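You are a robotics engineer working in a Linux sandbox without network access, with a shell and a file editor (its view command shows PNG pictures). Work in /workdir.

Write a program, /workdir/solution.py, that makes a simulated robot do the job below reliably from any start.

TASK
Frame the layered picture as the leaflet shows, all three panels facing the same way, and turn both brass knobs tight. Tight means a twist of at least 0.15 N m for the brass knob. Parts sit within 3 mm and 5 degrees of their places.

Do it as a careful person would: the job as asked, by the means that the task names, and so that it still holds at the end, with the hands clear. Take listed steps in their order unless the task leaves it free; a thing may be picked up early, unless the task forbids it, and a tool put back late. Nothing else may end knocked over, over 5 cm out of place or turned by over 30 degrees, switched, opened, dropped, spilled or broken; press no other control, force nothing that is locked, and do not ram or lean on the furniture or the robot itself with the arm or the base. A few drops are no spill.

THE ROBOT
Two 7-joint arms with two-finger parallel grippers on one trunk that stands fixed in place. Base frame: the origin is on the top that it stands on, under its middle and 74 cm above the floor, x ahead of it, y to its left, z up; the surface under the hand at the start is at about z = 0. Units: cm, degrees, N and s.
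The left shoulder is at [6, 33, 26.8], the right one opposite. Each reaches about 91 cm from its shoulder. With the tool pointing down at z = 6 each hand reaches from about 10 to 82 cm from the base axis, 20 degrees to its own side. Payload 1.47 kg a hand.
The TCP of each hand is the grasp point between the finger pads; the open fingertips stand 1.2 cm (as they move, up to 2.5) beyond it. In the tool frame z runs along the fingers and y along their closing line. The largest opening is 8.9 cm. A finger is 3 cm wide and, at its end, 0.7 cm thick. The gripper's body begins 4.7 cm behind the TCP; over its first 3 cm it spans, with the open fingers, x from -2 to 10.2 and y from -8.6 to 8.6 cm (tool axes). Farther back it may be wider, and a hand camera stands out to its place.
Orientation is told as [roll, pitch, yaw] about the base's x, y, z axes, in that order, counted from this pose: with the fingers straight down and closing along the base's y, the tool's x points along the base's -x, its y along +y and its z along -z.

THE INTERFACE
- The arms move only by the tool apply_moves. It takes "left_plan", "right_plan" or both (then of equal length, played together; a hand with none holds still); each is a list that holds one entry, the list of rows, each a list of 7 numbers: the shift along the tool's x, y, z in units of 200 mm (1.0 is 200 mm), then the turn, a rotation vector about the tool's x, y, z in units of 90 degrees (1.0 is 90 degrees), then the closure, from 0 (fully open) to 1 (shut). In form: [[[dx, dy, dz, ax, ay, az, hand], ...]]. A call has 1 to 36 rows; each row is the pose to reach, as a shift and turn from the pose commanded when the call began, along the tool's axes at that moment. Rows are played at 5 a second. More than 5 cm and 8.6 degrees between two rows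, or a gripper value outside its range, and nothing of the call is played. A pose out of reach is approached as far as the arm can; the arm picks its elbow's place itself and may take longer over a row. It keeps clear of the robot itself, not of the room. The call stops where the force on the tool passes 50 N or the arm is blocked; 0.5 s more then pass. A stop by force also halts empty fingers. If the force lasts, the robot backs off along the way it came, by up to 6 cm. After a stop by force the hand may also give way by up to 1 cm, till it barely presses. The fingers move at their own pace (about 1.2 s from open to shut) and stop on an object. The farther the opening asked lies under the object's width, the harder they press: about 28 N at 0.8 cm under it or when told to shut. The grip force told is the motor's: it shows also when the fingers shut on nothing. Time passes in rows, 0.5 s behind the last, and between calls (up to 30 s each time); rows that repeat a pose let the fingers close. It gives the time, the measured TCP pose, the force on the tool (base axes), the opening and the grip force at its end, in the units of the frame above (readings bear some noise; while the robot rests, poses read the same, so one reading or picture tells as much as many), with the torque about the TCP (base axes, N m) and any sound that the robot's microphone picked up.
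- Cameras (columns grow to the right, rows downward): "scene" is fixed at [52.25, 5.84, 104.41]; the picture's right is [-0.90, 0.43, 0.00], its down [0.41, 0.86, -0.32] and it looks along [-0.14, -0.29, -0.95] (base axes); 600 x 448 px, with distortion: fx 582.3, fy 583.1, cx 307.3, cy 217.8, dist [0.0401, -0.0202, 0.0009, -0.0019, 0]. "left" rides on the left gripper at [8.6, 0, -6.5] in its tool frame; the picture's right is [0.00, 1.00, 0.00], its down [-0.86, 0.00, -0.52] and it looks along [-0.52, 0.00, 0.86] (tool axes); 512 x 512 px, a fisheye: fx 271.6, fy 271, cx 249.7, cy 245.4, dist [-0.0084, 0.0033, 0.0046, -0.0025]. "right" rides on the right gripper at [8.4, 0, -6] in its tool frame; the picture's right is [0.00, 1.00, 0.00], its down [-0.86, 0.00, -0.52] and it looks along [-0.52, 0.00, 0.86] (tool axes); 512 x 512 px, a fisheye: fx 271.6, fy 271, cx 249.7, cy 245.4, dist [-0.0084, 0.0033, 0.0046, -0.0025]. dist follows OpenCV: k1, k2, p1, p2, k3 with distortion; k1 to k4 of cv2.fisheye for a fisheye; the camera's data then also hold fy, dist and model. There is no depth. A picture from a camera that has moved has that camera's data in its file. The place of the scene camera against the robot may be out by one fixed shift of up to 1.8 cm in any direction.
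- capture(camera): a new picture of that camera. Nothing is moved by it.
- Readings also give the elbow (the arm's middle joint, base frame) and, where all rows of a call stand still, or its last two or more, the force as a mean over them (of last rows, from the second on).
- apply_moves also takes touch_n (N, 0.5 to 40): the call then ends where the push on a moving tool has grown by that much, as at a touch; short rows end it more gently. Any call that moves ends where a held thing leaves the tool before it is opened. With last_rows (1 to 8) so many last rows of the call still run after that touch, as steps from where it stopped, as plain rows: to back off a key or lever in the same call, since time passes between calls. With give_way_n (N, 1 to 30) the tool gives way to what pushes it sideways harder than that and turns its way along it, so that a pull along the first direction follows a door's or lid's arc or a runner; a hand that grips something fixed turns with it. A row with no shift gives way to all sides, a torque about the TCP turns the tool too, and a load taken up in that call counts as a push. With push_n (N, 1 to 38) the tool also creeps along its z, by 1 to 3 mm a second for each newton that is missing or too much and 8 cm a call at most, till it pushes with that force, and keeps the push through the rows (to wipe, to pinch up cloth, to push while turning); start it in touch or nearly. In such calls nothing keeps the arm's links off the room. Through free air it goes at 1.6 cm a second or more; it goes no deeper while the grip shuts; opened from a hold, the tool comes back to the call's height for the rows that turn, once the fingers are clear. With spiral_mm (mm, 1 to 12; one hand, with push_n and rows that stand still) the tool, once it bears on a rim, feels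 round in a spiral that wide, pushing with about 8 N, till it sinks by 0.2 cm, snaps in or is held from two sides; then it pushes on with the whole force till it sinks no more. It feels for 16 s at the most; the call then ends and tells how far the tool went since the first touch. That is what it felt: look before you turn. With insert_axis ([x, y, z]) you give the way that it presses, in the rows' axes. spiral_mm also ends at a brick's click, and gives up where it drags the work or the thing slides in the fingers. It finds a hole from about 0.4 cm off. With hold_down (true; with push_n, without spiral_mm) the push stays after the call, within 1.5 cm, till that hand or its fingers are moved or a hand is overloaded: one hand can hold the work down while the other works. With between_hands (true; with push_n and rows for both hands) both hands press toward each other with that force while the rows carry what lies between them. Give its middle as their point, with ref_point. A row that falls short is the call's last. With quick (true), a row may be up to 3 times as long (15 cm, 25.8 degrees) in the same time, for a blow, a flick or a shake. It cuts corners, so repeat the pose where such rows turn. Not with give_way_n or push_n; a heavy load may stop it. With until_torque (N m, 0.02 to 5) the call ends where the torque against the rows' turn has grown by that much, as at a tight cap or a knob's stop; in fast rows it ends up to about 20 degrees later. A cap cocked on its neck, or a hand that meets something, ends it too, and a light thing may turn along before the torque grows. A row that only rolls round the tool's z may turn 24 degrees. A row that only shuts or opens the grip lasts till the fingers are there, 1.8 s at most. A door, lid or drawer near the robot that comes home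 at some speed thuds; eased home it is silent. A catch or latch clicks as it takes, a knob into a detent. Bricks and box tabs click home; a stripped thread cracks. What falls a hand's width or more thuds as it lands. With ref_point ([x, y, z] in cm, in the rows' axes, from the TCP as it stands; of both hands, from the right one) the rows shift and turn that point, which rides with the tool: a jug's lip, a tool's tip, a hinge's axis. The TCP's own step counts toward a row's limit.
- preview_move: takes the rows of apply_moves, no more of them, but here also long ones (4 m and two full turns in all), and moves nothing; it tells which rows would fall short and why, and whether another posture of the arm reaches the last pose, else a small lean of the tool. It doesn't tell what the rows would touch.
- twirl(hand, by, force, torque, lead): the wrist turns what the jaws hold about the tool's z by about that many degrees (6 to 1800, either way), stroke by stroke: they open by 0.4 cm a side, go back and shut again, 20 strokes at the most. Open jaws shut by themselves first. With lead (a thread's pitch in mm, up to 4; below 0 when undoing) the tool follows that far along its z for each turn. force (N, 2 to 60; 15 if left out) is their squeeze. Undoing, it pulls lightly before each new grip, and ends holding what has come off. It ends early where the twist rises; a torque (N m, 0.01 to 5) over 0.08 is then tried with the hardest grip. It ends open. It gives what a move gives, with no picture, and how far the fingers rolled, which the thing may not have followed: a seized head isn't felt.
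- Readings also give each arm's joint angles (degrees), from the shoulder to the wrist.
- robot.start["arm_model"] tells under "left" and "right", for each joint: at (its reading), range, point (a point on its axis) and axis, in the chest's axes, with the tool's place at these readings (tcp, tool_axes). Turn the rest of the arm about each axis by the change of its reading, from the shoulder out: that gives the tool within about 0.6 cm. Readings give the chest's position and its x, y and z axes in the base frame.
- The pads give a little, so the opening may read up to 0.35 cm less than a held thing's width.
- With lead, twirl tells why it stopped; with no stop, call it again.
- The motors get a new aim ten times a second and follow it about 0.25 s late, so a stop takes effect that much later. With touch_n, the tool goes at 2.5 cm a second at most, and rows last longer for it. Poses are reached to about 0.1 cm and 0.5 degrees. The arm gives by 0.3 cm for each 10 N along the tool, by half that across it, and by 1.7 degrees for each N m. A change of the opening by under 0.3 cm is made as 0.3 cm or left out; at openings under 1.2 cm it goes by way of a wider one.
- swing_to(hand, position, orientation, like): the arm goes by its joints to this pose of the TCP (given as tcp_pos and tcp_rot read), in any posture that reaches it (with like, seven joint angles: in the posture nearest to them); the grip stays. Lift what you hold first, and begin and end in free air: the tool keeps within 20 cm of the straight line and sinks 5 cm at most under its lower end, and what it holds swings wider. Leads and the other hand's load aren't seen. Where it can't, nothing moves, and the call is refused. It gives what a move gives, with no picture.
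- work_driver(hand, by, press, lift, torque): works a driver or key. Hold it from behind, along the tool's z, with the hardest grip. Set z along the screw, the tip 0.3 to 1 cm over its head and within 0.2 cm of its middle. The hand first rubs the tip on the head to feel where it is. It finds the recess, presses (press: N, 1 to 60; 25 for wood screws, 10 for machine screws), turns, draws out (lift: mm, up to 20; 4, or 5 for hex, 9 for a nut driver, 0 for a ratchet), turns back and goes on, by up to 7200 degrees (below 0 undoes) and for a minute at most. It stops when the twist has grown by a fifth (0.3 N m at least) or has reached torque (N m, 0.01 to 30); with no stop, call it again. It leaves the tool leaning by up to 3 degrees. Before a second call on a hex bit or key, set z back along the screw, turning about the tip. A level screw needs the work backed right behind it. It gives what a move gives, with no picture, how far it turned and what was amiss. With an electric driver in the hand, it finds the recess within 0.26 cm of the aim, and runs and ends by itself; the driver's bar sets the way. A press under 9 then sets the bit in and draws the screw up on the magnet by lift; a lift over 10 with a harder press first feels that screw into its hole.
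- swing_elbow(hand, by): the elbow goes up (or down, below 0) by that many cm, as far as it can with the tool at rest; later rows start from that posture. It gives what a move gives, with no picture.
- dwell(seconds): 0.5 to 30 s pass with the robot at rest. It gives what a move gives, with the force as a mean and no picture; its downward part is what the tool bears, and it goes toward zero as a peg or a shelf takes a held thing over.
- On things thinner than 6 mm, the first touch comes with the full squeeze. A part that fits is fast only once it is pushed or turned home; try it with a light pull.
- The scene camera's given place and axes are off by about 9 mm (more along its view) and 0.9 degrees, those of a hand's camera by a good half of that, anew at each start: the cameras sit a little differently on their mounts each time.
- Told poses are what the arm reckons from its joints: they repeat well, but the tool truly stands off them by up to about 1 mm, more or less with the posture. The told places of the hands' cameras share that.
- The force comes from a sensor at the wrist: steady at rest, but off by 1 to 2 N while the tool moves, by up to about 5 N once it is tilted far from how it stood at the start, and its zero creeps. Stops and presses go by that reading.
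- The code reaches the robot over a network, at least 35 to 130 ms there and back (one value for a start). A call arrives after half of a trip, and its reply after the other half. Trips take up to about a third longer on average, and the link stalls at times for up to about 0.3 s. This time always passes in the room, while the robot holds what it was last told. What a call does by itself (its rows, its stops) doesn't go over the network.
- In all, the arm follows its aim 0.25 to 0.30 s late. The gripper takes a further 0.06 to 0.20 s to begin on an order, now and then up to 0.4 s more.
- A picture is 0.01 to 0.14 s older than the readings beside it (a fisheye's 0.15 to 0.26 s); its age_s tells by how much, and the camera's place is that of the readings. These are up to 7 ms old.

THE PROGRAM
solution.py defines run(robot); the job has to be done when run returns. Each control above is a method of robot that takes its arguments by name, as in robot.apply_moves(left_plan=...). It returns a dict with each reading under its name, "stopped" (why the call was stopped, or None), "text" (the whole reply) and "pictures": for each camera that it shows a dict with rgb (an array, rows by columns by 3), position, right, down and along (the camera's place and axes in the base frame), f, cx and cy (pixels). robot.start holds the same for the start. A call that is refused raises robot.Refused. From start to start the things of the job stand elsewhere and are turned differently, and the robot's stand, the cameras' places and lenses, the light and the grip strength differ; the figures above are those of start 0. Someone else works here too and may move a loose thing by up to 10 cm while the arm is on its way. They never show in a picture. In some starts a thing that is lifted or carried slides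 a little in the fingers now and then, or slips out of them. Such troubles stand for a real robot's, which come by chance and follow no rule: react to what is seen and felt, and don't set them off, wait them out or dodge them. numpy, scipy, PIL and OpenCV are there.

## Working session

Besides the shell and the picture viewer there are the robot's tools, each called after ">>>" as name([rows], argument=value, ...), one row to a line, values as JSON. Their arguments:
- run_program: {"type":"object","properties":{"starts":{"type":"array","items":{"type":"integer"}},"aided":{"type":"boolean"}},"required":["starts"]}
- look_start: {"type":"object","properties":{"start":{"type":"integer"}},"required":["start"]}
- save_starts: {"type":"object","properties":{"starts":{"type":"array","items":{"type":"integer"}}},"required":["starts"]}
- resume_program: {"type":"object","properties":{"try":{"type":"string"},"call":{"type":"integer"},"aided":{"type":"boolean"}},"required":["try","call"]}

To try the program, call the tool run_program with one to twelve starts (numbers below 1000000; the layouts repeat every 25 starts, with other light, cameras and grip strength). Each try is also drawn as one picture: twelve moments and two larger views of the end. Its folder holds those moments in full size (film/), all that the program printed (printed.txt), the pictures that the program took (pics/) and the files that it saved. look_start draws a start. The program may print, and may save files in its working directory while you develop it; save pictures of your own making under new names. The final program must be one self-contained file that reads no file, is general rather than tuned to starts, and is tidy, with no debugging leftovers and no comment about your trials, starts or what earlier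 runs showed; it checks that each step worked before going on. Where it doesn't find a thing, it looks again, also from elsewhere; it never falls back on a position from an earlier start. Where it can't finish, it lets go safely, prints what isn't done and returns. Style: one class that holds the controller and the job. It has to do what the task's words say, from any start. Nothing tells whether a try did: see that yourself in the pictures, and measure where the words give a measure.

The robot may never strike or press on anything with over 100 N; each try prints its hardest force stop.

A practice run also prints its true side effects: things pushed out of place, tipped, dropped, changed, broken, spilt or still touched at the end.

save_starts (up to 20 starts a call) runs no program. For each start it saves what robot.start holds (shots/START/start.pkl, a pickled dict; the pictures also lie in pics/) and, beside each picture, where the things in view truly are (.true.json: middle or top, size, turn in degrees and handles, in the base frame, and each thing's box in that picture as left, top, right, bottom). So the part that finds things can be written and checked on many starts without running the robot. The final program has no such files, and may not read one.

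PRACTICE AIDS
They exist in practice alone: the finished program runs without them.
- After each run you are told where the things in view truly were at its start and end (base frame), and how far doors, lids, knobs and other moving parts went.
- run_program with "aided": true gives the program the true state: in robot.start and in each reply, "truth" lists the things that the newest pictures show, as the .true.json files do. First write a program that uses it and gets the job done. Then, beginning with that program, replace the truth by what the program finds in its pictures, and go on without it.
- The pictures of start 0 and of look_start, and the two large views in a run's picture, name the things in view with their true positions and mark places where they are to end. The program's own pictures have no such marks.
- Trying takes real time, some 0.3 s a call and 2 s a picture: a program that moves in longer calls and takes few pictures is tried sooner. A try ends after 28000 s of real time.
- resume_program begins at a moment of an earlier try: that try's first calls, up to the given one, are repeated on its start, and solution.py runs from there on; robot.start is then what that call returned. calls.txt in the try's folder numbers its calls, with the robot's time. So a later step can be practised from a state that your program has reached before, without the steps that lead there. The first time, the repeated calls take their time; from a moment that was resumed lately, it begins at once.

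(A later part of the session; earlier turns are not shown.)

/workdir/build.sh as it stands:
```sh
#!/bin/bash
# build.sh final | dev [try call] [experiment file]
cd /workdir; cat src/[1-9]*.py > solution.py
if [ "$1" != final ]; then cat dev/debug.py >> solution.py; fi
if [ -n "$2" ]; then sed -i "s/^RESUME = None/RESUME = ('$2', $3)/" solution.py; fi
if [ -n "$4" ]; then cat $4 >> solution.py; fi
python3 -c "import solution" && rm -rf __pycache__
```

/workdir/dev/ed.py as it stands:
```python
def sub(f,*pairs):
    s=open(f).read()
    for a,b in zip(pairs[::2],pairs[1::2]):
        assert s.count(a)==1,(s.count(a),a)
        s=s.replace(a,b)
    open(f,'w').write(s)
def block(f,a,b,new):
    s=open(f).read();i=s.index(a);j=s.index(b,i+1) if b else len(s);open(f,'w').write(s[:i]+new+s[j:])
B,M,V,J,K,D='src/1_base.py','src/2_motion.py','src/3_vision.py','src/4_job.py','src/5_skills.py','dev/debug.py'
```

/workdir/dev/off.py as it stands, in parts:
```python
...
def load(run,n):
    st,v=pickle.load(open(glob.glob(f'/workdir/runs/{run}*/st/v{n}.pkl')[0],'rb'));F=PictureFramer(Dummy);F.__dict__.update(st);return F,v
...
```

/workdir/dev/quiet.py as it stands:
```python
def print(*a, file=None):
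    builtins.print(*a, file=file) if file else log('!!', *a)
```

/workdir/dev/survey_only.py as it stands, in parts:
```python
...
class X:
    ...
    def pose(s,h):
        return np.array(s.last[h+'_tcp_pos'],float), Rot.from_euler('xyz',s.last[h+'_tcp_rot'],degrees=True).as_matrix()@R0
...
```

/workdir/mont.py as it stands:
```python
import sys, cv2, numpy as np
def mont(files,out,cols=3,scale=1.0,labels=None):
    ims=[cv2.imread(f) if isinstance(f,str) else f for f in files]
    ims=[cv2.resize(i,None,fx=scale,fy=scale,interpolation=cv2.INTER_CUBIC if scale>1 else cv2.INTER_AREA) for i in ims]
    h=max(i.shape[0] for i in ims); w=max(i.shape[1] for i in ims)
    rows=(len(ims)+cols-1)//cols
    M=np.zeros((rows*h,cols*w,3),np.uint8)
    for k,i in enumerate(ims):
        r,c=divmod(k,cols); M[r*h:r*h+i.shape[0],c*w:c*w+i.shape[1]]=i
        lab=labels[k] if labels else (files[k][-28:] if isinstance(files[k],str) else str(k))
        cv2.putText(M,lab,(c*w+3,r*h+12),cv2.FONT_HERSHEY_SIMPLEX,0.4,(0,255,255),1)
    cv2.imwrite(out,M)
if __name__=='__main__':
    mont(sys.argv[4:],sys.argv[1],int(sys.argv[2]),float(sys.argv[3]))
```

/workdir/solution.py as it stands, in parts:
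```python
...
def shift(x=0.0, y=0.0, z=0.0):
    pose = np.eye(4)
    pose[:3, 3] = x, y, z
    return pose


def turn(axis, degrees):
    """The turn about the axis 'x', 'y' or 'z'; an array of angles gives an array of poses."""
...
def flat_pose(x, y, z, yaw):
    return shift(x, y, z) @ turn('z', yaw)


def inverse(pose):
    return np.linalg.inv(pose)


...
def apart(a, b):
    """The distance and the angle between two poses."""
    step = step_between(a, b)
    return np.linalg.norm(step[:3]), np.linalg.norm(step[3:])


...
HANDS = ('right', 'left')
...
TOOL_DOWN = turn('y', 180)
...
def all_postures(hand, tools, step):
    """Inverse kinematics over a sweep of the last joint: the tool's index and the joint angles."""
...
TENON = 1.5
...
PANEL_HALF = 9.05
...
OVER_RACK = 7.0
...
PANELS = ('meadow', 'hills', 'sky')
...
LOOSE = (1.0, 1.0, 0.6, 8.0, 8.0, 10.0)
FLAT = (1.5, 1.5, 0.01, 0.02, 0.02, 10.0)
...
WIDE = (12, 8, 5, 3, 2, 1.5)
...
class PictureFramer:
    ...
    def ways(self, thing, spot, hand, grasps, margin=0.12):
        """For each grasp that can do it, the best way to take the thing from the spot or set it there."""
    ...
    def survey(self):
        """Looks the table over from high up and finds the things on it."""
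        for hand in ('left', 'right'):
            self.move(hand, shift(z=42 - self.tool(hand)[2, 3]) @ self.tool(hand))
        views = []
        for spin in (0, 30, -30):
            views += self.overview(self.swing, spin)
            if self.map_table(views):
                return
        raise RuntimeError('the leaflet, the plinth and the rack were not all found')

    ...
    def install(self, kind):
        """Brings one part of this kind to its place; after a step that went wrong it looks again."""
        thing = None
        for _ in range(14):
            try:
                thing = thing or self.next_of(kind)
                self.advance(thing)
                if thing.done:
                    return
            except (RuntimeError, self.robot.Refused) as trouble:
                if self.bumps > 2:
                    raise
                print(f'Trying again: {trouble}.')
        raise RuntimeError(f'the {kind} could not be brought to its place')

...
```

```bash
cd /workdir && sed -n 347,460p src/1_base.py; ./build.sh final; python3 -m pyflakes solution.py 2>&1 | head; awk 'length>120' solution.py | wc -l; awk 'length>120 {print FILENAME": "FNR": "length": "$0}' src/*.py; grep -n "#" solution.py | grep -v -- "-----" | cut -c1-170
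```

```text
    length = np.linalg.norm(b - a)
    count = max(1, round(length / spacing))
    points = a + ((np.arange(count) + 0.5) / count)[:, None] * (b - a)
    rest = np.r_[unit(b - a), first, second, outline, crease, weight * length / count]
    return np.hstack([points, np.tile(rest, (count, 1))])


def box_edges(ranges, outline, crease, spacing=0.8, skip=None, top=None):
    """The edges of a box, but for those round the face with the normal `skip`."""
    centre, _, half = unpack(boxes(ranges)[0])
    rows = []
    for (i, j), s, t in itertools.product(((2, 0), (2, 1), (0, 1)), (1, -1), (1, -1)):
        first, second, along = s * np.eye(3)[i], t * np.eye(3)[j], np.eye(3)[3 - i - j] * half
        if skip is None or max(first @ skip, second @ skip) < 0.5:
            middle = centre + (first + second) * half
            rows.append(edge(middle - along, middle + along, first, second, outline,
                             top if top and first[2] > 0 else crease, min(spacing, along.sum() / 2)))
    return np.vstack(rows)


def hole_edges(rim, normal, contrast, spacing=0.4, weight=2.0):
    """The edges of a hole whose rim runs anticlockwise about the normal."""
    rim = np.array(rim, float)
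    return np.vstack([edge(a, b, normal, np.cross(normal, unit(b - a)), contrast, contrast, spacing, weight)
                      for a, b in zip(rim, np.roll(rim, -1, 0))])


def circle(x, z, radius, count=10):
    angles = np.arange(count) * 2 * np.pi / count
    radius = radius / np.cos(np.pi / count)
    return np.column_stack([x + radius * np.cos(angles), radius * np.sin(angles), np.full(count, z)])


def plinth_shape():
    body = (-12.5, 12.5, -4.25, 4.25, 0, PLINTH_TOP)
    rim = np.array([(0.635, 1.535, 0), (-0.635, 1.535, 0), (-0.635, -1.535, 0), (0.635, -1.535, 0)])
    sockets = [hole_edges(rim + (x, 0, PLINTH_TOP), Z, PALE) for x in (SOCKET, -SOCKET)]
    return Record(solid=boxes(body), edges=np.vstack([box_edges(body, PALE, NONE, 1, -Z, PALE)] + sockets))


def post_shape():
    tenon = (-0.6, 0.6, -1.5, 1.5, -TENON, 0)
    walls = [-2.3, -1.75, -1.05, -0.35, 0.35, 1.05, 1.75, 2.3]
    rows = [box_edges((-0.8, 1.2, -2.3, 2.3, 0, POST_HEIGHT), BLACK, NONE, skip=X),
            box_edges(tenon, ANY, NONE, skip=Z)]
    for k, y in enumerate(walls):
        side, outer = (Y if k % 2 else -Y), k in (0, 7)
        rows.append(edge((1.2, y, 0), (1.2, y, POST_HEIGHT), X, side, BLACK, NONE) if outer else
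                    edge((1.2, y, 0), (1.2, y, POST_HEIGHT), X, side, NONE, ANY, 1.5, 0.4))
        for z, end in ((0, -Z), (POST_HEIGHT, Z)) if k < 7 else ():
            x, contrasts = (0.6, (ANY, ANY)) if k % 2 else (1.2, (BLACK, NONE))
            rows.append(edge((x, y, z), (x, walls[k + 1], z), end, X, *contrasts))
            rows += [] if outer else [edge((0.6, y, z), (1.2, y, z), end, side, ANY, ANY)]
    ribs = [(0.5, 1.2, walls[k], walls[k + 1], 0, POST_HEIGHT) for k in (0, 2, 4, 6)]
    return Record(edges=np.vstack(rows), solid=boxes(
        (-0.8, 0.6, -2.3, 2.3, 0, POST_HEIGHT), tenon, (-0.2, 0.2, -0.2, 0.2, POST_HEIGHT, STUD_TOP), *ribs))


def rail_shape():
    body = (-11.3, 11.3, -2.3, 2.3, -RAIL_HEIGHT / 2, RAIL_HEIGHT / 2)
    holes = [hole_edges(circle(x, s * RAIL_HEIGHT / 2, 0.4)[::s], s * Z, PALE)
             for x in (SOCKET, -SOCKET) for s in (1, -1)]
    return Record(solid=boxes(body), edges=np.vstack([box_edges(body, BLACK, NONE, 1)] + holes))


def panel_shape(name, paint):
    """A panel stands on its origin, with the painted face toward -y."""
    xs = np.linspace(-PANEL_HALF, PANEL_HALF, 25)
    rim = [(-PANEL_HALF, 0)] + list(zip(xs, panel_top(name, xs))) + [(PANEL_HALF, 0), (-PANEL_HALF, 0)]
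    rows = []
    for (x0, z0), (x1, z1) in zip(rim, rim[1:]):
        out = unit(np.array([z0 - z1, 0, x1 - x0]))
        rows += [edge((x0, -0.2, z0), (x1, -0.2, z1), -Y, out, WOOD if out[2] > 0.5 else ANY, paint),
                 edge((x0, 0.2, z0), (x1, 0.2, z1), Y, out, *((WOOD, BLACK) if out[2] > 0.5 else (BRASS, NONE)))]
    for x, end in ((PANEL_HALF, X), (-PANEL_HALF, -X)):
        for z, face in ((panel_top(name, x), Z), (0, -Z)):
            rows.append(edge((x, -0.1, z), (x, 0.1, z), face, end, BRASS, PALE, 0.07, 20))
    stride = 24 if name == 'sky' else 3
    slices = [boxes(a, b, -0.2, 0.2, 0, panel_top(name, np.linspace(a, b, 5)).min())
              for a, b in zip(xs[::stride], xs[stride::stride])]
    ridge = np.column_stack([xs, 0 * xs, panel_top(name, xs) - 0.04])[::2] if name == 'hills' else []
    slices += [place_boxes(pose_along(a, b - a, Y), boxes(-0.2, 0.2, -1, 0, 0, np.linalg.norm(b - a)))
               for a, b in zip(ridge, ridge[1:])]
    return Record(solid=np.vstack(slices), edges=np.vstack(rows))


def leaflet_shape():
    lean, sheet = shift(0, -9.7, 0.4) @ turn('x', -30), (-21, 21, 0, 0.2, 0, 30.2)
    rows = box_edges(sheet, PALE, NONE, 3)
    rows[:, :12] = (rows[:, :12].reshape(-1, 3) @ lean[:3, :3].T).reshape(-1, 12)
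    rows[:, :3] += lean[:3, 3]
    prop = boxes((-19, 19, -9, 9.7, 0, 0.5), (-17, 17, -2, 9, 0, 12), (-17, 17, 3.5, 7, 12, 22))
    return Record(solid=np.vstack([place_boxes(lean, boxes(sheet)), prop]), edges=rows)


def stand_shape(base, block):
    return Record(solid=boxes(base, block), edges=np.vstack(
        [box_edges(base, BRASS, NONE, 1.5, top=PALE), box_edges(block, NONE, NONE, 1.5, -Z, PALE)]))


def round_edges(kind, eye):
    """The outlines of the round shapes, which depend on where they are seen from."""
    if kind == 'post':
        side = unit(np.cross(Z, eye))
        far, top = np.cross(Z, side), STUD_TOP * Z
        return [edge(0.3 * s + (POST_HEIGHT + 0.2) * Z, 0.3 * s + top - 0.2 * Z, s - far, s + far,
                     BRASS, NONE, 0.45, 2) for s in (side, -side)] + [
            edge(top + 0.24 * s - 0.05 * side, top + 0.24 * s + 0.05 * side, Z, s, BRASS, NONE, 1, 10)
            for s in (far, -far)]
    if kind != 'knob':
        return []
    frame = pose_along(np.zeros(3), eye, X)
    sight, out = frame[:3, 2], unit(place(frame, circle(0, 0, 1, 32)))
    normal = unit(out + sight * 1.25 / np.linalg.norm(eye))
python3.13: No module named pyflakes
16
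src/1_base.py: 569: 128:     for x, face, side, lean, depth in itertools.product(places, (90, -90), (0, 180), range(-45, 46, 15), (-0.08, 0.05, 0.4, 1)):
src/1_base.py: 571: 123:         grasp = new_grasp((0, 0, -depth), side, lean, 0, width, 6 + abs(lean) / 15 - 3 * depth, 1.5 * np.sign(lean), False)
src/1_base.py: 595: 128:     sides = itertools.product((-60, -30, 30, 60, 90), range(-165, 181, 15), [0], ((0, 0.8), (0, 0.35), (-0.7, 0.5), (0.7, 0.5)))
src/2_motion.py: 320: 125:         middles = np.repeat([middle_of(new_thing(thing.kind, spot_pose(spot, pose))) for pose in spot.poses], len(grasps), 0)
src/2_motion.py: 362: 124:         sides = [(PANEL_HALF * X + height / 2 * Z, -X), (-PANEL_HALF * X + height / 2 * Z, X), (0 * Z, Z), (height * Z, -Z)]
src/3_vision.py: 267: 123:         for poses, *settings in [(poses, reaches, slack) for poses in usual] + [(poses, WIDE, LOOSE) for poses in guesses]:
src/4_job.py: 64: 130:             poses = [before @ flat_pose(*point, yaw) for point in circle(0, 0, radius, int(3 * radius) + 2) for yaw in (-7, 0, 7)]
src/4_job.py: 110: 121:             if self.fit(self.plinth, list(itertools.islice(looks, 4)), (10, 6, 4, 3, 2, 1.5), FLAT, (hand,)).match > 0.5:
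src/4_job.py: 157: 122:         return lying + [new_spot(socket.base, [socket.poses[0] @ turn('z', 180)], TENON) for socket in self.goals('post')]
src/4_job.py: 179: 123:         depth = TENON if thing.kind in ('post', *PANELS) and thing.pose[2, 2] > 0.9 else OVER_RACK * (thing.kind in PANELS)
src/4_job.py: 191: 121:             return new_spot(base, inverse(base.pose) @ upright(thing) @ turn('x', leans), depth, costs=np.abs(leans) / 7)
src/5_skills.py: 209: 121:         path = [corner @ shift(side * x, 0, z) @ turn('y', side * tilt) @ shift(-side * PANEL_HALF) @ inverse(panel.hold)
src/5_skills.py: 231: 125:                 self.play(hand, [shift(z=-0.03 * k) @ self.commanded(hand) @ foot @ turn('z', wiggle * np.sin(k * np.pi / 3))
src/5_skills.py: 253: 121:             self.roll(hand, middle @ turn('z', STROKE / 2), 4 if stops else 20, until_torque=TIGHT_NM if stops else 0.08)
src/5_skills.py: 283: 123:         if np.all(offset < (0.5, 0.5, 0.28)) and (thing.tight if thing.kind == 'knob' else apart(seat, thing.pose)[1] < 4):
src/5_skills.py: 287: 122:             ways = [way for hand in HANDS for way in self.ways(thing, self.source(thing), hand, GRASPS['knob'][:1], -0.2)]
304:# What tells a surface from its surroundings: weights of the logarithms of red, green and blue.
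329:# How a part is felt into its seat: the height of its foot, the stride and number of the tries,
330:# the wiggle, and how far it must sink.
552:    # Where it lies close to something, the fingertips take it wherever there is room.
567:    # A low panel that lies flat is taken across its height, where its edges run parallel.
594:    # In a tight corner it is taken like a ball, from any side; most finely graded from above.
651:# Where the survey looks from: hand, distance and bearing from its shoulder, height, turn of the tool.
658:# How far a fit may move a thing: three shifts and three turns, as standard deviations.
666:# How far edges are looked for in the rounds of a fit from a rough pose, in pixels.
1044:        # Detours grow at random from both ends till they meet.
1330:        # A fit can slide along edges whose ends are out of sight, so a long move takes strong evidence.
1571:        # The rack is told from the board by the panels that stand in it.
1681:            # Laid across the posts, a panel has room for a finger under its upper edge.
1769:        # Shaken a little, a fit that has caught on the wrong edges finds the right ones.
1808:            # The hand leans to pass a taller neighbour, and rights itself before it grips.
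1852:            # The panel catches now and then; short, light pushes free it and leave the rack in its place.
1877:            # A panel's corner is hard to tell from a stud next to it; it is seen better while it is levelled.
1922:        # Once it is well in, it can be let go; the next look tells whether it has gone all the way.
1966:                break  # The thread would have stopped it sooner: it is beside its stud.
2012:        # A part that is this near its place, and as low, is held there by its socket, grooves or studs.
```

```bash
cd /workdir && cp solution.py /tmp/before.py && python3 - <<'E'
exec(open('/workdir/dev/ed.py').read())
def wrap(f,at,indent):
    a,b=at.split('|');sub(f,a+' '+b,a+'\n'+' '*indent+b)
wrap(B,'range(-45, 46, 15),|(-0.08, 0.05, 0.4, 1))',56)
wrap(B,'6 + abs(lean) / 15 - 3 * depth,|1.5 * np.sign',26)
wrap(B,'range(-165, 181, 15), [0],|((0, 0.8)',30)
wrap(M,'for pose in spot.poses],|len(grasps), 0)',28)
wrap(M,'height / 2 * Z, X),|(0 * Z, Z)',17)
wrap(J,'[before @ flat_pose(*point, yaw)|for point in circle',21)
wrap(J,"turn('z', 180)], TENON)|for socket",24)
wrap(J,"turn('x', leans), depth,|costs=np.abs(leans)",28)
wrap(K,"@ shift(-side * PANEL_HALF)|@ inverse(panel.hold)",16)
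wrap(K,"4 if stops else 20,|until_torque",22)
wrap(K,"ways = [way for hand in HANDS|for way in self.ways(thing, self.source",20)
sub(V,'''in [(poses, reaches, slack) for poses in usual] + [(poses, WIDE, LOOSE) for poses in guesses]:''','''in ([(poses, reaches, slack) for poses in usual]
                                 + [(poses, WIDE, LOOSE) for poses in guesses]):''')
sub(J,'''(10, 6, 4, 3, 2, 1.5), FLAT, (hand,)).match''','''(10, 6, 4, 3, 2, 1.5),
                        FLAT, (hand,)).match''','''depth = TENON if thing.kind in ('post', *PANELS) and thing.pose[2, 2] > 0.9 else OVER_RACK * (thing.kind in PANELS)''',
'''depth = (TENON if thing.kind in ('post', *PANELS) and thing.pose[2, 2] > 0.9
                 else OVER_RACK * (thing.kind in PANELS))''')
sub(K,'''@ foot @ turn('z', wiggle * np.sin(k * np.pi / 3))
                                 @ inverse(foot) for k in range(1, 25)], touch_n=7)''','''@ foot
                                 @ turn('z', wiggle * np.sin(k * np.pi / 3)) @ inverse(foot)
                                 for k in range(1, 25)], touch_n=7)''',
'''        if np.all(offset < (0.5, 0.5, 0.28)) and (thing.tight if thing.kind == 'knob' else apart(seat, thing.pose)[1] < 4):''',
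'''        if (np.all(offset < (0.5, 0.5, 0.28))
                and (thing.tight if thing.kind == 'knob' else apart(seat, thing.pose)[1] < 4)):''')
E
./build.sh final; python3 -c "
import ast
print(ast.dump(ast.parse(open('/tmp/before.py').read()))==ast.dump(ast.parse(open('solution.py').read())))
import re,collections
s=open('solution.py').read();t=ast.parse(s)
names=[n.name for n in ast.walk(t) if isinstance(n,ast.FunctionDef)]+[x.id for n in t.body if isinstance(n,ast.Assign) for y in n.targets for x in ast.walk(y) if isinstance(x,ast.Name)]
print([n for n in names if len(re.findall(r'\b'+n+r'\b',s))<2])"; awk 'length>120' solution.py | wc -l
python3 - <<'E'
exec(open('/workdir/dev/ed.py').read())
sub(K,'''        except (RuntimeError, self.robot.Refused) as trouble:
            print(f'Stopping:''','''        except Exception as trouble:  # Whatever has gone wrong, the hands have to let go safely.
            print(f'Stopping:''')
sub(J,'''"""Looks the table over from high up and finds the things on it."""''','''"""Raises the hands as far as they reach, looks the table over and finds the things on it."""''')
E
./build.sh final; cat > t.py <<'E'
exec(open('dev/off.py').read());import json
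Z0=[]
for d in sorted(glob.glob('runs/0[2-4]*'))+sorted(glob.glob('shots/*')):
    for h in HANDS:
        f=d+f'/pics/000_{h}.json'
        if not os.path.exists(f): continue
        j=json.load(open(f))
        if abs(j['right'][1]-1)>.01: continue
        p=np.array(j['position'])+(8.6,0,-6.5)
        zs=np.arange(24,43.);i,q=all_postures(h,np.array([shift(p[0],p[1],z)@TOOL_DOWN for z in zs]),8)
        Z0.append((zs[i].max() if len(i) else 0,d[-10:],h,p.round(0).tolist()))
print(len(Z0),sorted(Z0)[:8]);print(sorted(Z0,key=lambda r:r[3][2])[:4])
E
python3 t.py
```

```text
True
['__init__']
0
248 [(np.float64(38.0), '1_start915', 'left', [52.0, -6.0, 25.0]), (np.float64(42.0), '021_start0', 'left', [51.0, -1.0, 32.0]), (np.float64(42.0), '021_start0', 'right', [39.0, -54.0, 31.0]), (np.float64(42.0), '0_start206', 'left', [46.0, -4.0, 23.0]), (np.float64(42.0), '0_start206', 'right', [33.0, -48.0, 29.0]), (np.float64(42.0), '0_start212', 'left', [39.0, -5.0, 26.0]), (np.float64(42.0), '0_start212', 'right', [32.0, -48.0, 36.0]), (np.float64(42.0), '0_start220', 'left', [45.0, -9.0, 26.0])]
[(np.float64(42.0), '0_start206', 'left', [46.0, -4.0, 23.0]), (np.float64(42.0), '4_start320', 'left', [46.0, -4.0, 23.0]), (np.float64(42.0), '7_start408', 'left', [46.0, -4.0, 23.0]), (np.float64(42.0), '8_start700', 'left', [46.0, -6.0, 23.0])]
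```

```bash
cd /workdir && ./build.sh dev && cat >> solution.py <<'E'
def whole(F):
    F.survey(); print(sorted(t.kind for t in F.things))
E
```

```text
(no output)
```

>>> run_program(starts=[915], aided=true)

```text
start 915: the program ran to its end; ended at 36 s after 29 calls; force stops 0; side effects: none; picture: runs/042_start915/film.png
truly, at the start (base frame, cm): picture plinth middle [34.7, -41.8, 1.4], turned 119.0 degrees; frame post middle [44.8, -61.2, 1.8], turned -64.0 degrees; frame post middle [58.0, -47.4, 8.3], turned 50.0 degrees; frame rail middle [55.2, -74.9, 1.6], turned -137.0 degrees; meadow panel middle [16.4, -21.5, 3.7], turned -54.0 degrees; hills panel middle [12.1, -24.5, 5.4], turned -54.0 degrees; sky panel middle [20.6, -18.4, 7.2], turned -54.0 degrees; brass knob middle [53.4, -49.5, 1.6], turned -18.0 degrees; brass knob middle [48.8, -56.6, 2.0], turned -103.0 degrees; leaflet middle [40.7, -8.4, 13.3], turned -59.0 degrees; moulding board middle [57.3, -65.1, 1.3], turned -45.0 degrees
truly, at the end (base frame, cm): picture plinth middle [34.7, -41.8, 1.4], turned 119.0 degrees; frame post middle [44.8, -61.2, 1.8], turned -64.0 degrees; frame post middle [58.0, -47.4, 8.3], turned 50.0 degrees; frame rail middle [55.2, -74.9, 1.6], turned -137.0 degrees; meadow panel middle [16.4, -21.5, 3.7], turned -54.0 degrees; hills panel middle [12.1, -24.5, 5.4], turned -54.0 degrees; sky panel middle [20.6, -18.4, 7.2], turned -54.0 degrees; brass knob middle [53.4, -49.5, 1.6], turned -18.0 degrees; brass knob middle [48.8, -56.6, 2.0], turned -103.0 degrees; leaflet middle [40.7, -8.4, 13.3], turned -59.0 degrees
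['board', 'hills', 'knob', 'knob', 'leaflet', 'meadow', 'plinth', 'post', 'post', 'rack', 'rail', 'sky']
done 0 calls 29 pics 9 real 82 cpu 19
```

```bash
cd /workdir && ./build.sh final; head -30 runs/042_start915/log.txt | cut -c1-330
```

```text
   #1 t2 apply l  p[52.04 -6.01 39.96] F[0.  0.  0.1] w8.88   left hand out of reach, approached as far as the arm can=row 5 (row 5: the arm is stretched; short by 2.1 cm and 0.0 degrees)
   #2 t3 apply r  p[ 41.7  -48.62  42.02] F[ 0.2  0.  -0.2] w8.88  
   #3 t6 swing r  p[ 36.81 -67.21  39.95] F[-0.1  0.1  0. ] w8.88  
   #6 t11 swing l  p[35.55 -2.27 39.98] F[0.3 0.  0.1] w8.88  
   #9 t14 swing l  p[22.99  3.57 39.97] F[ 0.3 -0.1  0. ] w8.88  
   #12 t17 swing l  p[33.83 13.55 39.99] F[ 0.2 -0.1  0.3] w8.88  
   #15 t20 swing r  p[ 53.27 -69.93  36.04] F[0.2 0.2 0.3] w8.88  
   #18 t23 swing r  p[ 63.94 -48.61  36.  ] F[0.1 0.1 0.1] w8.88  
   #21 t28 swing r  p[ 38.61 -48.27  39.97] F[-0.1  0.   0.1] w8.88  
   #24 t32 swing r  p[ 44.06 -15.23  40.  ] F[-0.4 -0.4  0.2] w8.88  
   #27 t35 swing r  p[ 38.1  -32.93  40.05] F[-0.2  0.4  0.2] w8.88  
survey leaflet[ 0.32  0.42 -0.02] plinth[-0.01  0.03  0.  ] rack sky[-0.   -0.01 -0.  ] hills[ 0.07 -0.08 -0.02] meadow[-0.04  0.04 -0.25] board rail[0.08 0.01 0.07] post[0.02 0.06 0.1 ] post[0.04 0.03 0.14] knob[0.07 0.07 0.02] knob[ 0.15 -0.02  0.04]
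!! ['board', 'hills', 'knob', 'knob', 'leaflet', 'meadow', 'plinth', 'post', 'post', 'rack', 'rail', 'sky']
!! done 0 calls 29 pics 9 real 82 cpu 19
```

>>> run_program(starts=[926,928,930,934,935,938,940,941,943,944,946,949])

```text
start 926: the program ran to its end; ended at 1249 s after 735 calls; force stops 0; side effects: none; picture: runs/043_start926/film.png
truly, at the start (base frame, cm): picture plinth middle [41.3, -22.2, 1.4], turned -94.0 degrees; frame post middle [-2.1, 10.2, 1.2], turned 140.0 degrees; frame post middle [19.5, -13.4, 1.5], turned 45.0 degrees; frame rail middle [34.5, -2.3, 1.6], turned -128.0 degrees; meadow panel middle [62.2, -38.8, 3.7], turned 146.0 degrees; hills panel middle [65.1, -34.5, 5.4], turned 146.0 degrees; sky panel middle [59.3, -43.1, 7.2], turned 146.0 degrees; brass knob middle [12.7, 9.3, 2.0], turned -149.0 degrees; brass knob middle [20.8, 3.5, 2.0], turned 40.0 degrees; moulding board middle [22.4, 2.3, 1.3], turned 132.0 degrees; leaflet middle [32.9, -60.6, 13.3], turned 149.0 degrees; panel rack middle [62.2, -38.8, 1.2], turned 146.0 degrees
truly, at the end (base frame, cm): picture plinth middle [41.3, -22.2, 1.4], turned -94.0 degrees; frame post middle [40.6, -31.7, 9.6], turned -95.0 degrees; frame post middle [42.0, -12.7, 9.6], turned 85.0 degrees; frame rail middle [41.3, -22.2, 16.1], turned 86.0 degrees; meadow panel middle [42.7, -22.3, 5.5], turned 86.0 degrees; hills panel middle [41.3, -22.2, 7.2], turned 86.0 degrees; sky panel middle [39.9, -22.1, 9.0], turned 86.0 degrees; brass knob middle [42.0, -12.5, 18.1], turned 90.0 degrees; brass knob middle [40.6, -31.9, 18.1], turned -78.0 degrees; leaflet middle [32.9, -60.6, 13.3], turned 149.0 degrees
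Trying again: the post slipped out of the fingers.
Trying again: the post has slid in the fingers.
Trying again: the post slipped out of the fingers.
Trying again: the post slipped out of the fingers.
Trying again: the meadow slipped out of the fingers.
The picture is framed and both knobs are tight.

start 928: the program ran to its end; ended at 963 s after 567 calls; force stops 0; side effects: none; picture: runs/043_start928/film.png
truly, at the start (base frame, cm): picture plinth middle [25.6, -35.8, 1.4], turned 66.0 degrees; frame post middle [59.0, -64.0, 1.7], turned 121.0 degrees; frame post middle [57.1, -44.3, 8.3], turned -67.0 degrees; frame rail middle [41.6, -58.8, 1.6], turned -59.0 degrees; meadow panel middle [13.1, -16.7, 3.7], turned -35.0 degrees; hills panel middle [10.1, -20.9, 5.4], turned -35.0 degrees; sky panel middle [16.1, -12.4, 7.2], turned -35.0 degrees; brass knob middle [49.1, -53.0, 2.0], turned 128.0 degrees; brass knob middle [44.5, -45.6, 2.0], turned 110.0 degrees; leaflet middle [36.1, -5.0, 13.3], turned -43.0 degrees; moulding board middle [48.0, -54.9, 1.3], turned -59.0 degrees
truly, at the end (base frame, cm): picture plinth middle [25.6, -35.8, 1.4], turned 66.0 degrees; frame post middle [21.8, -44.5, 9.6], turned -115.0 degrees; frame post middle [29.5, -27.1, 9.6], turned 66.0 degrees; frame rail middle [25.7, -35.9, 16.1], turned 66.0 degrees; meadow panel middle [26.9, -36.3, 5.5], turned 66.0 degrees; hills panel middle [25.7, -35.8, 7.2], turned 66.0 degrees; sky panel middle [24.4, -35.2, 9.0], turned 66.0 degrees; brass knob middle [29.5, -26.9, 18.1], turned 172.0 degrees; brass knob middle [21.7, -44.6, 18.1], turned -152.0 degrees
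The picture is framed and both knobs are tight.

start 930: the program ran to its end; ended at 1127 s after 622 calls; force stops 0; side effects: none; picture: runs/043_start930/film.png
truly, at the start (base frame, cm): picture plinth middle [34.1, -39.9, 1.4], turned -147.0 degrees; frame post middle [61.2, -73.3, 1.8], turned 153.0 degrees; frame post middle [63.7, -53.1, 8.3], turned -55.0 degrees; frame rail middle [44.4, -68.6, 1.6], turned -29.0 degrees; meadow panel middle [18.3, -22.3, 3.7], turned -53.0 degrees; hills panel middle [14.1, -25.4, 5.4], turned -53.0 degrees; sky panel middle [22.5, -19.1, 7.2], turned -53.0 degrees; brass knob middle [71.8, -67.3, 2.0], turned -174.0 degrees; brass knob middle [56.0, -63.1, 2.0], turned 77.0 degrees; leaflet middle [47.1, -7.8, 13.3], turned -38.0 degrees; moulding board middle [57.6, -66.3, 1.3], turned -47.0 degrees; panel rack middle [18.3, -22.3, 1.2], turned -53.0 degrees
truly, at the end (base frame, cm): picture plinth middle [34.1, -39.9, 1.4], turned -147.0 degrees; frame post middle [26.1, -45.1, 9.6], turned -148.0 degrees; frame post middle [42.1, -34.7, 9.6], turned 32.0 degrees; frame rail middle [34.1, -40.0, 16.1], turned 33.0 degrees; meadow panel middle [34.8, -41.1, 5.5], turned 33.0 degrees; hills panel middle [34.1, -39.9, 7.2], turned 33.0 degrees; sky panel middle [33.3, -38.7, 9.0], turned 33.0 degrees; brass knob middle [42.2, -34.6, 18.1], turned 114.0 degrees; brass knob middle [25.9, -45.2, 18.1], turned -92.0 degrees
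Trying again: the hills has slid in the fingers.
Trying again: the knob slipped out of the fingers.
The picture is framed and both knobs are tight.

start 934: the program ran to its end; ended at 1018 s after 630 calls; force stops 0; side effects: none; picture: runs/043_start934/film.png
truly, at the start (base frame, cm): picture plinth middle [34.3, -40.6, 1.4], turned 56.0 degrees; frame post middle [53.0, -72.3, 3.2], turned 69.0 degrees; frame post middle [67.7, -55.7, 8.3], turned 179.0 degrees; frame rail middle [50.1, -74.6, 1.6], turned -21.0 degrees; meadow panel middle [16.4, -20.0, 3.7], turned -60.0 degrees; hills panel middle [11.9, -22.6, 5.4], turned -60.0 degrees; sky panel middle [20.9, -17.4, 7.2], turned -60.0 degrees; brass knob middle [64.6, -70.4, 2.0], turned -109.0 degrees; brass knob middle [47.9, -58.1, 2.0], turned -173.0 degrees; leaflet middle [49.6, -6.2, 13.3], turned -34.0 degrees; moulding board middle [57.3, -65.1, 1.3], turned -45.0 degrees
truly, at the end (base frame, cm): picture plinth middle [34.3, -40.6, 1.4], turned 56.0 degrees; frame post middle [39.7, -32.8, 9.6], turned 55.0 degrees; frame post middle [29.0, -48.5, 9.6], turned -125.0 degrees; frame rail middle [34.4, -40.6, 16.1], turned 55.0 degrees; meadow panel middle [35.5, -41.4, 5.5], turned 56.0 degrees; hills panel middle [34.4, -40.6, 7.2], turned 56.0 degrees; sky panel middle [33.2, -39.8, 9.0], turned 56.0 degrees; brass knob middle [28.9, -48.6, 18.1], turned -130.0 degrees; brass knob middle [39.8, -32.7, 18.1], turned -176.0 degrees
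Trying again: the post has slid in the fingers.
Trying again: the knob has slid in the fingers.
The picture is framed and both knobs are tight.

start 935: the program ran to its end; ended at 944 s after 562 calls; force stops 0; side effects: none; picture: runs/043_start935/film.png
truly, at the start (base frame, cm): picture plinth middle [33.6, -41.5, 1.4], turned 28.0 degrees; frame post middle [64.8, -73.5, 9.1], turned 4.0 degrees; frame post middle [61.2, -51.2, 1.5], turned -144.0 degrees; frame rail middle [48.8, -69.8, 1.6], turned -60.0 degrees; meadow panel middle [20.6, -24.7, 3.7], turned -50.0 degrees; hills panel middle [16.6, -28.0, 5.4], turned -50.0 degrees; sky panel middle [24.6, -21.4, 7.2], turned -50.0 degrees; brass knob middle [60.8, -76.1, 2.0], turned -75.0 degrees; brass knob middle [54.8, -61.1, 2.0], turned -145.0 degrees; leaflet middle [40.6, -8.1, 13.3], turned -48.0 degrees
truly, at the end (base frame, cm): picture plinth middle [33.6, -41.5, 1.4], turned 28.0 degrees; frame post middle [41.9, -36.9, 9.6], turned 28.0 degrees; frame post middle [25.3, -46.0, 9.6], turned -152.0 degrees; frame rail middle [33.7, -41.5, 16.1], turned -151.0 degrees; meadow panel middle [34.3, -42.7, 5.5], turned 28.0 degrees; hills panel middle [33.6, -41.5, 7.2], turned 29.0 degrees; sky panel middle [33.0, -40.2, 9.0], turned 29.0 degrees; brass knob middle [42.1, -36.8, 18.1], turned -40.0 degrees; brass knob middle [25.1, -46.1, 18.1], turned -138.0 degrees
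The picture is framed and both knobs are tight.

start 938: the program ran to its end; ended at 1132 s after 646 calls; force stops 0; side effects: none; picture: runs/043_start938/film.png
truly, at the start (base frame, cm): picture plinth middle [38.0, -24.6, 1.4], turned -36.0 degrees; frame post middle [19.3, 5.6, 1.8], turned -178.0 degrees; frame post middle [10.4, -15.5, 1.0], turned 48.0 degrees; frame rail middle [34.2, 1.7, 1.6], turned -44.0 degrees; meadow panel middle [59.8, -41.4, 3.7], turned 143.0 degrees; hills panel middle [63.0, -37.2, 5.4], turned 143.0 degrees; sky panel middle [56.7, -45.5, 7.2], turned 143.0 degrees; brass knob middle [22.7, 16.1, 2.0], turned -56.0 degrees; brass knob middle [29.0, -6.0, 1.6], turned 53.0 degrees; leaflet middle [32.1, -58.5, 13.3], turned 138.0 degrees; moulding board middle [19.9, 4.2, 1.3], turned 136.0 degrees; panel rack middle [59.8, -41.4, 1.2], turned 143.0 degrees
truly, at the end (base frame, cm): picture plinth middle [38.0, -24.6, 1.4], turned -36.0 degrees; frame post middle [30.3, -19.1, 9.6], turned 144.0 degrees; frame post middle [45.8, -30.1, 9.6], turned -36.0 degrees; frame rail middle [38.1, -24.6, 16.1], turned 145.0 degrees; meadow panel middle [38.9, -23.5, 5.5], turned 145.0 degrees; hills panel middle [38.1, -24.6, 7.2], turned 145.0 degrees; sky panel middle [37.2, -25.8, 9.0], turned 145.0 degrees; brass knob middle [30.2, -19.0, 18.1], turned 94.0 degrees; brass knob middle [45.9, -30.2, 18.1], turned 142.0 degrees; leaflet middle [32.1, -58.5, 13.3], turned 138.0 degrees
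The picture is framed and both knobs are tight.

start 940: the program ran to its end; ended at 1025 s after 628 calls; force stops 0; side effects: none; picture: runs/043_start940/film.png
truly, at the start (base frame, cm): picture plinth middle [34.7, -41.8, 1.4], turned 119.0 degrees; frame post middle [44.8, -61.2, 1.8], turned -64.0 degrees; frame post middle [58.0, -47.4, 8.3], turned 50.0 degrees; frame rail middle [55.2, -74.9, 1.6], turned -137.0 degrees; meadow panel middle [16.4, -21.5, 3.7], turned -54.0 degrees; hills panel middle [12.2, -24.5, 5.4], turned -54.0 degrees; sky panel middle [20.6, -18.4, 7.2], turned -54.0 degrees; brass knob middle [53.4, -49.5, 1.6], turned -18.0 degrees; brass knob middle [48.8, -56.6, 2.0], turned -103.0 degrees; leaflet middle [40.7, -8.4, 13.3], turned -59.0 degrees; moulding board middle [57.3, -65.1, 1.3], turned -45.0 degrees
truly, at the end (base frame, cm): picture plinth middle [34.7, -41.8, 1.4], turned 119.0 degrees; frame post middle [30.0, -33.5, 9.6], turned 119.0 degrees; frame post middle [39.3, -50.1, 9.6], turned -61.0 degrees; frame rail middle [34.6, -41.9, 16.1], turned 120.0 degrees; meadow panel middle [35.9, -41.1, 5.5], turned 119.0 degrees; hills panel middle [34.7, -41.8, 7.2], turned 119.0 degrees; sky panel middle [33.5, -42.5, 9.0], turned 119.0 degrees; brass knob middle [39.4, -50.2, 18.1], turned 156.0 degrees; brass knob middle [29.9, -33.3, 18.1], turned -38.0 degrees
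Trying again: the post has slid in the fingers.
Trying again: the post has slid in the fingers.
Trying again: the meadow slipped out of the fingers.
Trying again: the meadow has slid in the fingers.
The picture is framed and both knobs are tight.

start 941: the program ran to its end; ended at 1045 s after 616 calls; force stops 0; side effects: none; picture: runs/043_start941/film.png
truly, at the start (base frame, cm): picture plinth middle [35.5, -43.2, 1.4], turned 75.0 degrees; frame post middle [72.2, -68.1, 9.1], turned 8.0 degrees; frame post middle [65.2, -53.2, 8.3], turned 136.0 degrees; frame rail middle [45.3, -67.8, 1.6], turned 159.0 degrees; meadow panel middle [17.1, -23.3, 3.7], turned -41.0 degrees; hills panel middle [13.7, -27.3, 5.4], turned -41.0 degrees; sky panel middle [20.5, -19.4, 7.2], turned -41.0 degrees; brass knob middle [72.7, -75.3, 1.2], turned 106.0 degrees; brass knob middle [55.2, -62.8, 2.0], turned -146.0 degrees; leaflet middle [46.4, -7.9, 13.3], turned -41.0 degrees; moulding board middle [56.3, -65.8, 1.3], turned -50.0 degrees; panel rack middle [17.1, -23.3, 1.2], turned -41.0 degrees
truly, at the end (base frame, cm): picture plinth middle [35.5, -43.2, 1.4], turned 75.0 degrees; frame post middle [37.9, -34.1, 9.6], turned 75.0 degrees; frame post middle [33.1, -52.4, 9.6], turned -105.0 degrees; frame rail middle [35.4, -43.3, 16.1], turned -104.0 degrees; meadow panel middle [36.9, -43.6, 5.5], turned 75.0 degrees; hills panel middle [35.5, -43.2, 7.2], turned 76.0 degrees; sky panel middle [34.1, -42.9, 9.0], turned 76.0 degrees; brass knob middle [37.9, -33.9, 18.1], turned 155.0 degrees; brass knob middle [33.1, -52.6, 18.1], turned -155.0 degrees
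The picture is framed and both knobs are tight.

start 943: the program ran to its end; ended at 1128 s after 660 calls; force stops 0; side effects: none; picture: runs/043_start943/film.png
truly, at the start (base frame, cm): picture plinth middle [43.0, -22.2, 1.4], turned 8.0 degrees; frame post middle [30.4, -4.3, 1.8], turned 123.0 degrees; frame post middle [13.3, -13.8, 8.3], turned -80.0 degrees; frame rail middle [30.4, 8.0, 1.6], turned 129.0 degrees; meadow panel middle [61.7, -41.1, 3.7], turned 112.0 degrees; hills panel middle [66.5, -39.1, 5.4], turned 112.0 degrees; sky panel middle [56.8, -43.1, 7.2], turned 112.0 degrees; brass knob middle [5.4, 7.9, 1.2], turned 171.0 degrees; brass knob middle [24.1, 1.6, 2.0], turned -105.0 degrees; leaflet middle [29.5, -56.4, 13.3], turned 143.0 degrees; moulding board middle [24.5, 3.3, 1.3], turned 129.0 degrees; panel rack middle [61.7, -41.1, 1.2], turned 112.0 degrees
truly, at the end (base frame, cm): picture plinth middle [43.0, -22.2, 1.4], turned 8.0 degrees; frame post middle [33.7, -23.6, 9.6], turned -172.0 degrees; frame post middle [52.4, -20.8, 9.6], turned 7.0 degrees; frame rail middle [43.1, -22.2, 16.1], turned -172.0 degrees; meadow panel middle [43.2, -23.6, 5.5], turned 8.0 degrees; hills panel middle [43.0, -22.2, 7.2], turned 8.0 degrees; sky panel middle [42.8, -20.8, 9.0], turned 8.0 degrees; brass knob middle [52.6, -20.8, 18.1], turned -149.0 degrees; brass knob middle [33.5, -23.6, 18.1], turned 174.0 degrees; leaflet middle [29.5, -56.4, 13.3], turned 143.0 degrees
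The picture is framed and both knobs are tight.

start 944: the program ran to its end; ended at 1812 s after 751 calls; force stops 0; side effects: none; picture: runs/043_start944/film.png
truly, at the start (base frame, cm): picture plinth middle [41.3, -48.1, 1.4], turned 31.0 degrees; frame post middle [69.4, -66.6, 1.8], turned 157.0 degrees; frame post middle [68.3, -43.5, 1.0], turned 32.0 degrees; frame rail middle [51.2, -70.5, 1.6], turned -42.0 degrees; meadow panel middle [16.4, -20.8, 3.7], turned -52.0 degrees; hills panel middle [12.3, -24.1, 5.4], turned -52.0 degrees; sky panel middle [20.5, -17.6, 7.2], turned -52.0 degrees; brass knob middle [61.0, -67.4, 2.0], turned -116.0 degrees; brass knob middle [67.1, -75.2, 1.2], turned -131.0 degrees; leaflet middle [48.6, -7.8, 13.3], turned -45.0 degrees; moulding board middle [56.2, -64.9, 1.3], turned -42.0 degrees; panel rack middle [16.4, -20.8, 1.2], turned -52.0 degrees
truly, at the end (base frame, cm): picture plinth middle [41.3, -48.1, 1.4], turned 31.0 degrees; frame post middle [33.2, -53.1, 9.6], turned -149.0 degrees; frame post middle [49.4, -43.2, 9.6], turned 31.0 degrees; frame rail middle [51.2, -70.5, 1.6], turned -42.0 degrees; meadow panel middle [42.0, -49.3, 5.5], turned 31.0 degrees; hills panel middle [41.3, -48.2, 7.2], turned 31.0 degrees; sky panel middle [41.7, -31.4, 1.7], turned -102.0 degrees; brass knob middle [61.0, -67.4, 2.0], turned -116.0 degrees; brass knob middle [67.1, -75.2, 1.2], turned -131.0 degrees
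Trying again: the sky slipped out of the fingers.
Trying again: the sky could not be made out.
Trying again: no way was found to take hold of the sky.
Trying again: the sky was not found.
Trying again: the sky was not found.
Stopping: the sky was not found. Not in place yet: sky, rail, knob, knob.

start 946: the program ran to its end; ended at 1320 s after 751 calls; force stops 0; side effects: none; picture: runs/043_start946/film.png
truly, at the start (base frame, cm): picture plinth middle [37.6, -23.7, 1.4], turned 144.0 degrees; frame post middle [16.4, 18.6, 1.5], turned -38.0 degrees; frame post middle [15.4, -16.7, 8.3], turned -73.0 degrees; frame rail middle [27.1, 9.3, 1.6], turned 142.0 degrees; meadow panel middle [62.3, -41.6, 3.7], turned 120.0 degrees; hills panel middle [66.8, -39.0, 5.4], turned 120.0 degrees; sky panel middle [57.8, -44.2, 7.2], turned 120.0 degrees; brass knob middle [6.6, 15.3, 1.2], turned -128.0 degrees; brass knob middle [25.2, 0.1, 2.0], turned 23.0 degrees; leaflet middle [40.2, -56.8, 13.3], turned 133.0 degrees; moulding board middle [22.4, 3.4, 1.3], turned 142.0 degrees; panel rack middle [62.3, -41.6, 1.2], turned 120.0 degrees
truly, at the end (base frame, cm): picture plinth middle [37.6, -23.7, 1.4], turned 144.0 degrees; frame post middle [45.3, -29.3, 9.6], turned -37.0 degrees; frame post middle [29.9, -18.2, 9.6], turned 144.0 degrees; frame rail middle [37.6, -23.6, 16.1], turned 144.0 degrees; meadow panel middle [36.8, -24.8, 5.5], turned -36.0 degrees; hills panel middle [37.6, -23.7, 7.2], turned -36.0 degrees; sky panel middle [38.4, -22.6, 9.0], turned -36.0 degrees; brass knob middle [29.8, -18.0, 18.1], turned -165.0 degrees; brass knob middle [45.4, -29.4, 18.1], turned -55.0 degrees; leaflet middle [40.2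, -56.8, 13.3], turned 133.0 degrees
Trying again: the rail slipped out of the fingers.
Trying again: the knob slipped out of the fingers.
The picture is framed and both knobs are tight.

start 949: the program ran to its end; ended at 2099 s after 954 calls; force stops 0; side effects: none; picture: runs/043_start949/film.png
truly, at the start (base frame, cm): picture plinth middle [35.5, -42.6, 1.4], turned 97.0 degrees; frame post middle [68.0, -70.3, 1.8], turned 157.0 degrees; frame post middle [65.7, -53.9, 8.3], turned 161.0 degrees; frame rail middle [48.1, -68.1, 1.6], turned -64.0 degrees; meadow panel middle [15.8, -20.5, 3.7], turned -54.0 degrees; hills panel middle [11.6, -23.6, 5.4], turned -54.0 degrees; sky panel middle [19.9, -17.5, 7.2], turned -54.0 degrees; brass knob middle [76.0, -67.8, 1.2], turned -70.0 degrees; brass knob middle [57.8, -62.4, 2.0], turned -60.0 degrees; leaflet middle [43.0, -8.6, 13.3], turned -57.0 degrees; panel rack middle [15.8, -20.5, 1.2], turned -54.0 degrees
truly, at the end (base frame, cm): picture plinth middle [35.5, -42.6, 1.4], turned 97.0 degrees; frame post middle [34.4, -32.9, 9.6], turned 97.0 degrees; frame post middle [36.9, -52.5, 11.0], turned -112.0 degrees; frame rail middle [35.8, -42.0, 16.9], turned -81.0 degrees; meadow panel middle [34.4, -42.7, 5.5], turned -81.0 degrees; hills panel middle [35.9, -42.5, 7.2], turned -81.0 degrees; sky panel middle [37.4, -42.3, 9.0], turned -80.0 degrees; brass knob middle [56.0, -38.2, 1.2], turned -42.0 degrees; brass knob middle [57.8, -62.4, 2.0], turned -60.0 degrees
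Trying again: the knob does not go into its place.
Trying again: the plinth was not found.
Trying again: the plinth was not found.
Stopping: the plinth was not found. Not in place yet: knob, knob.
```

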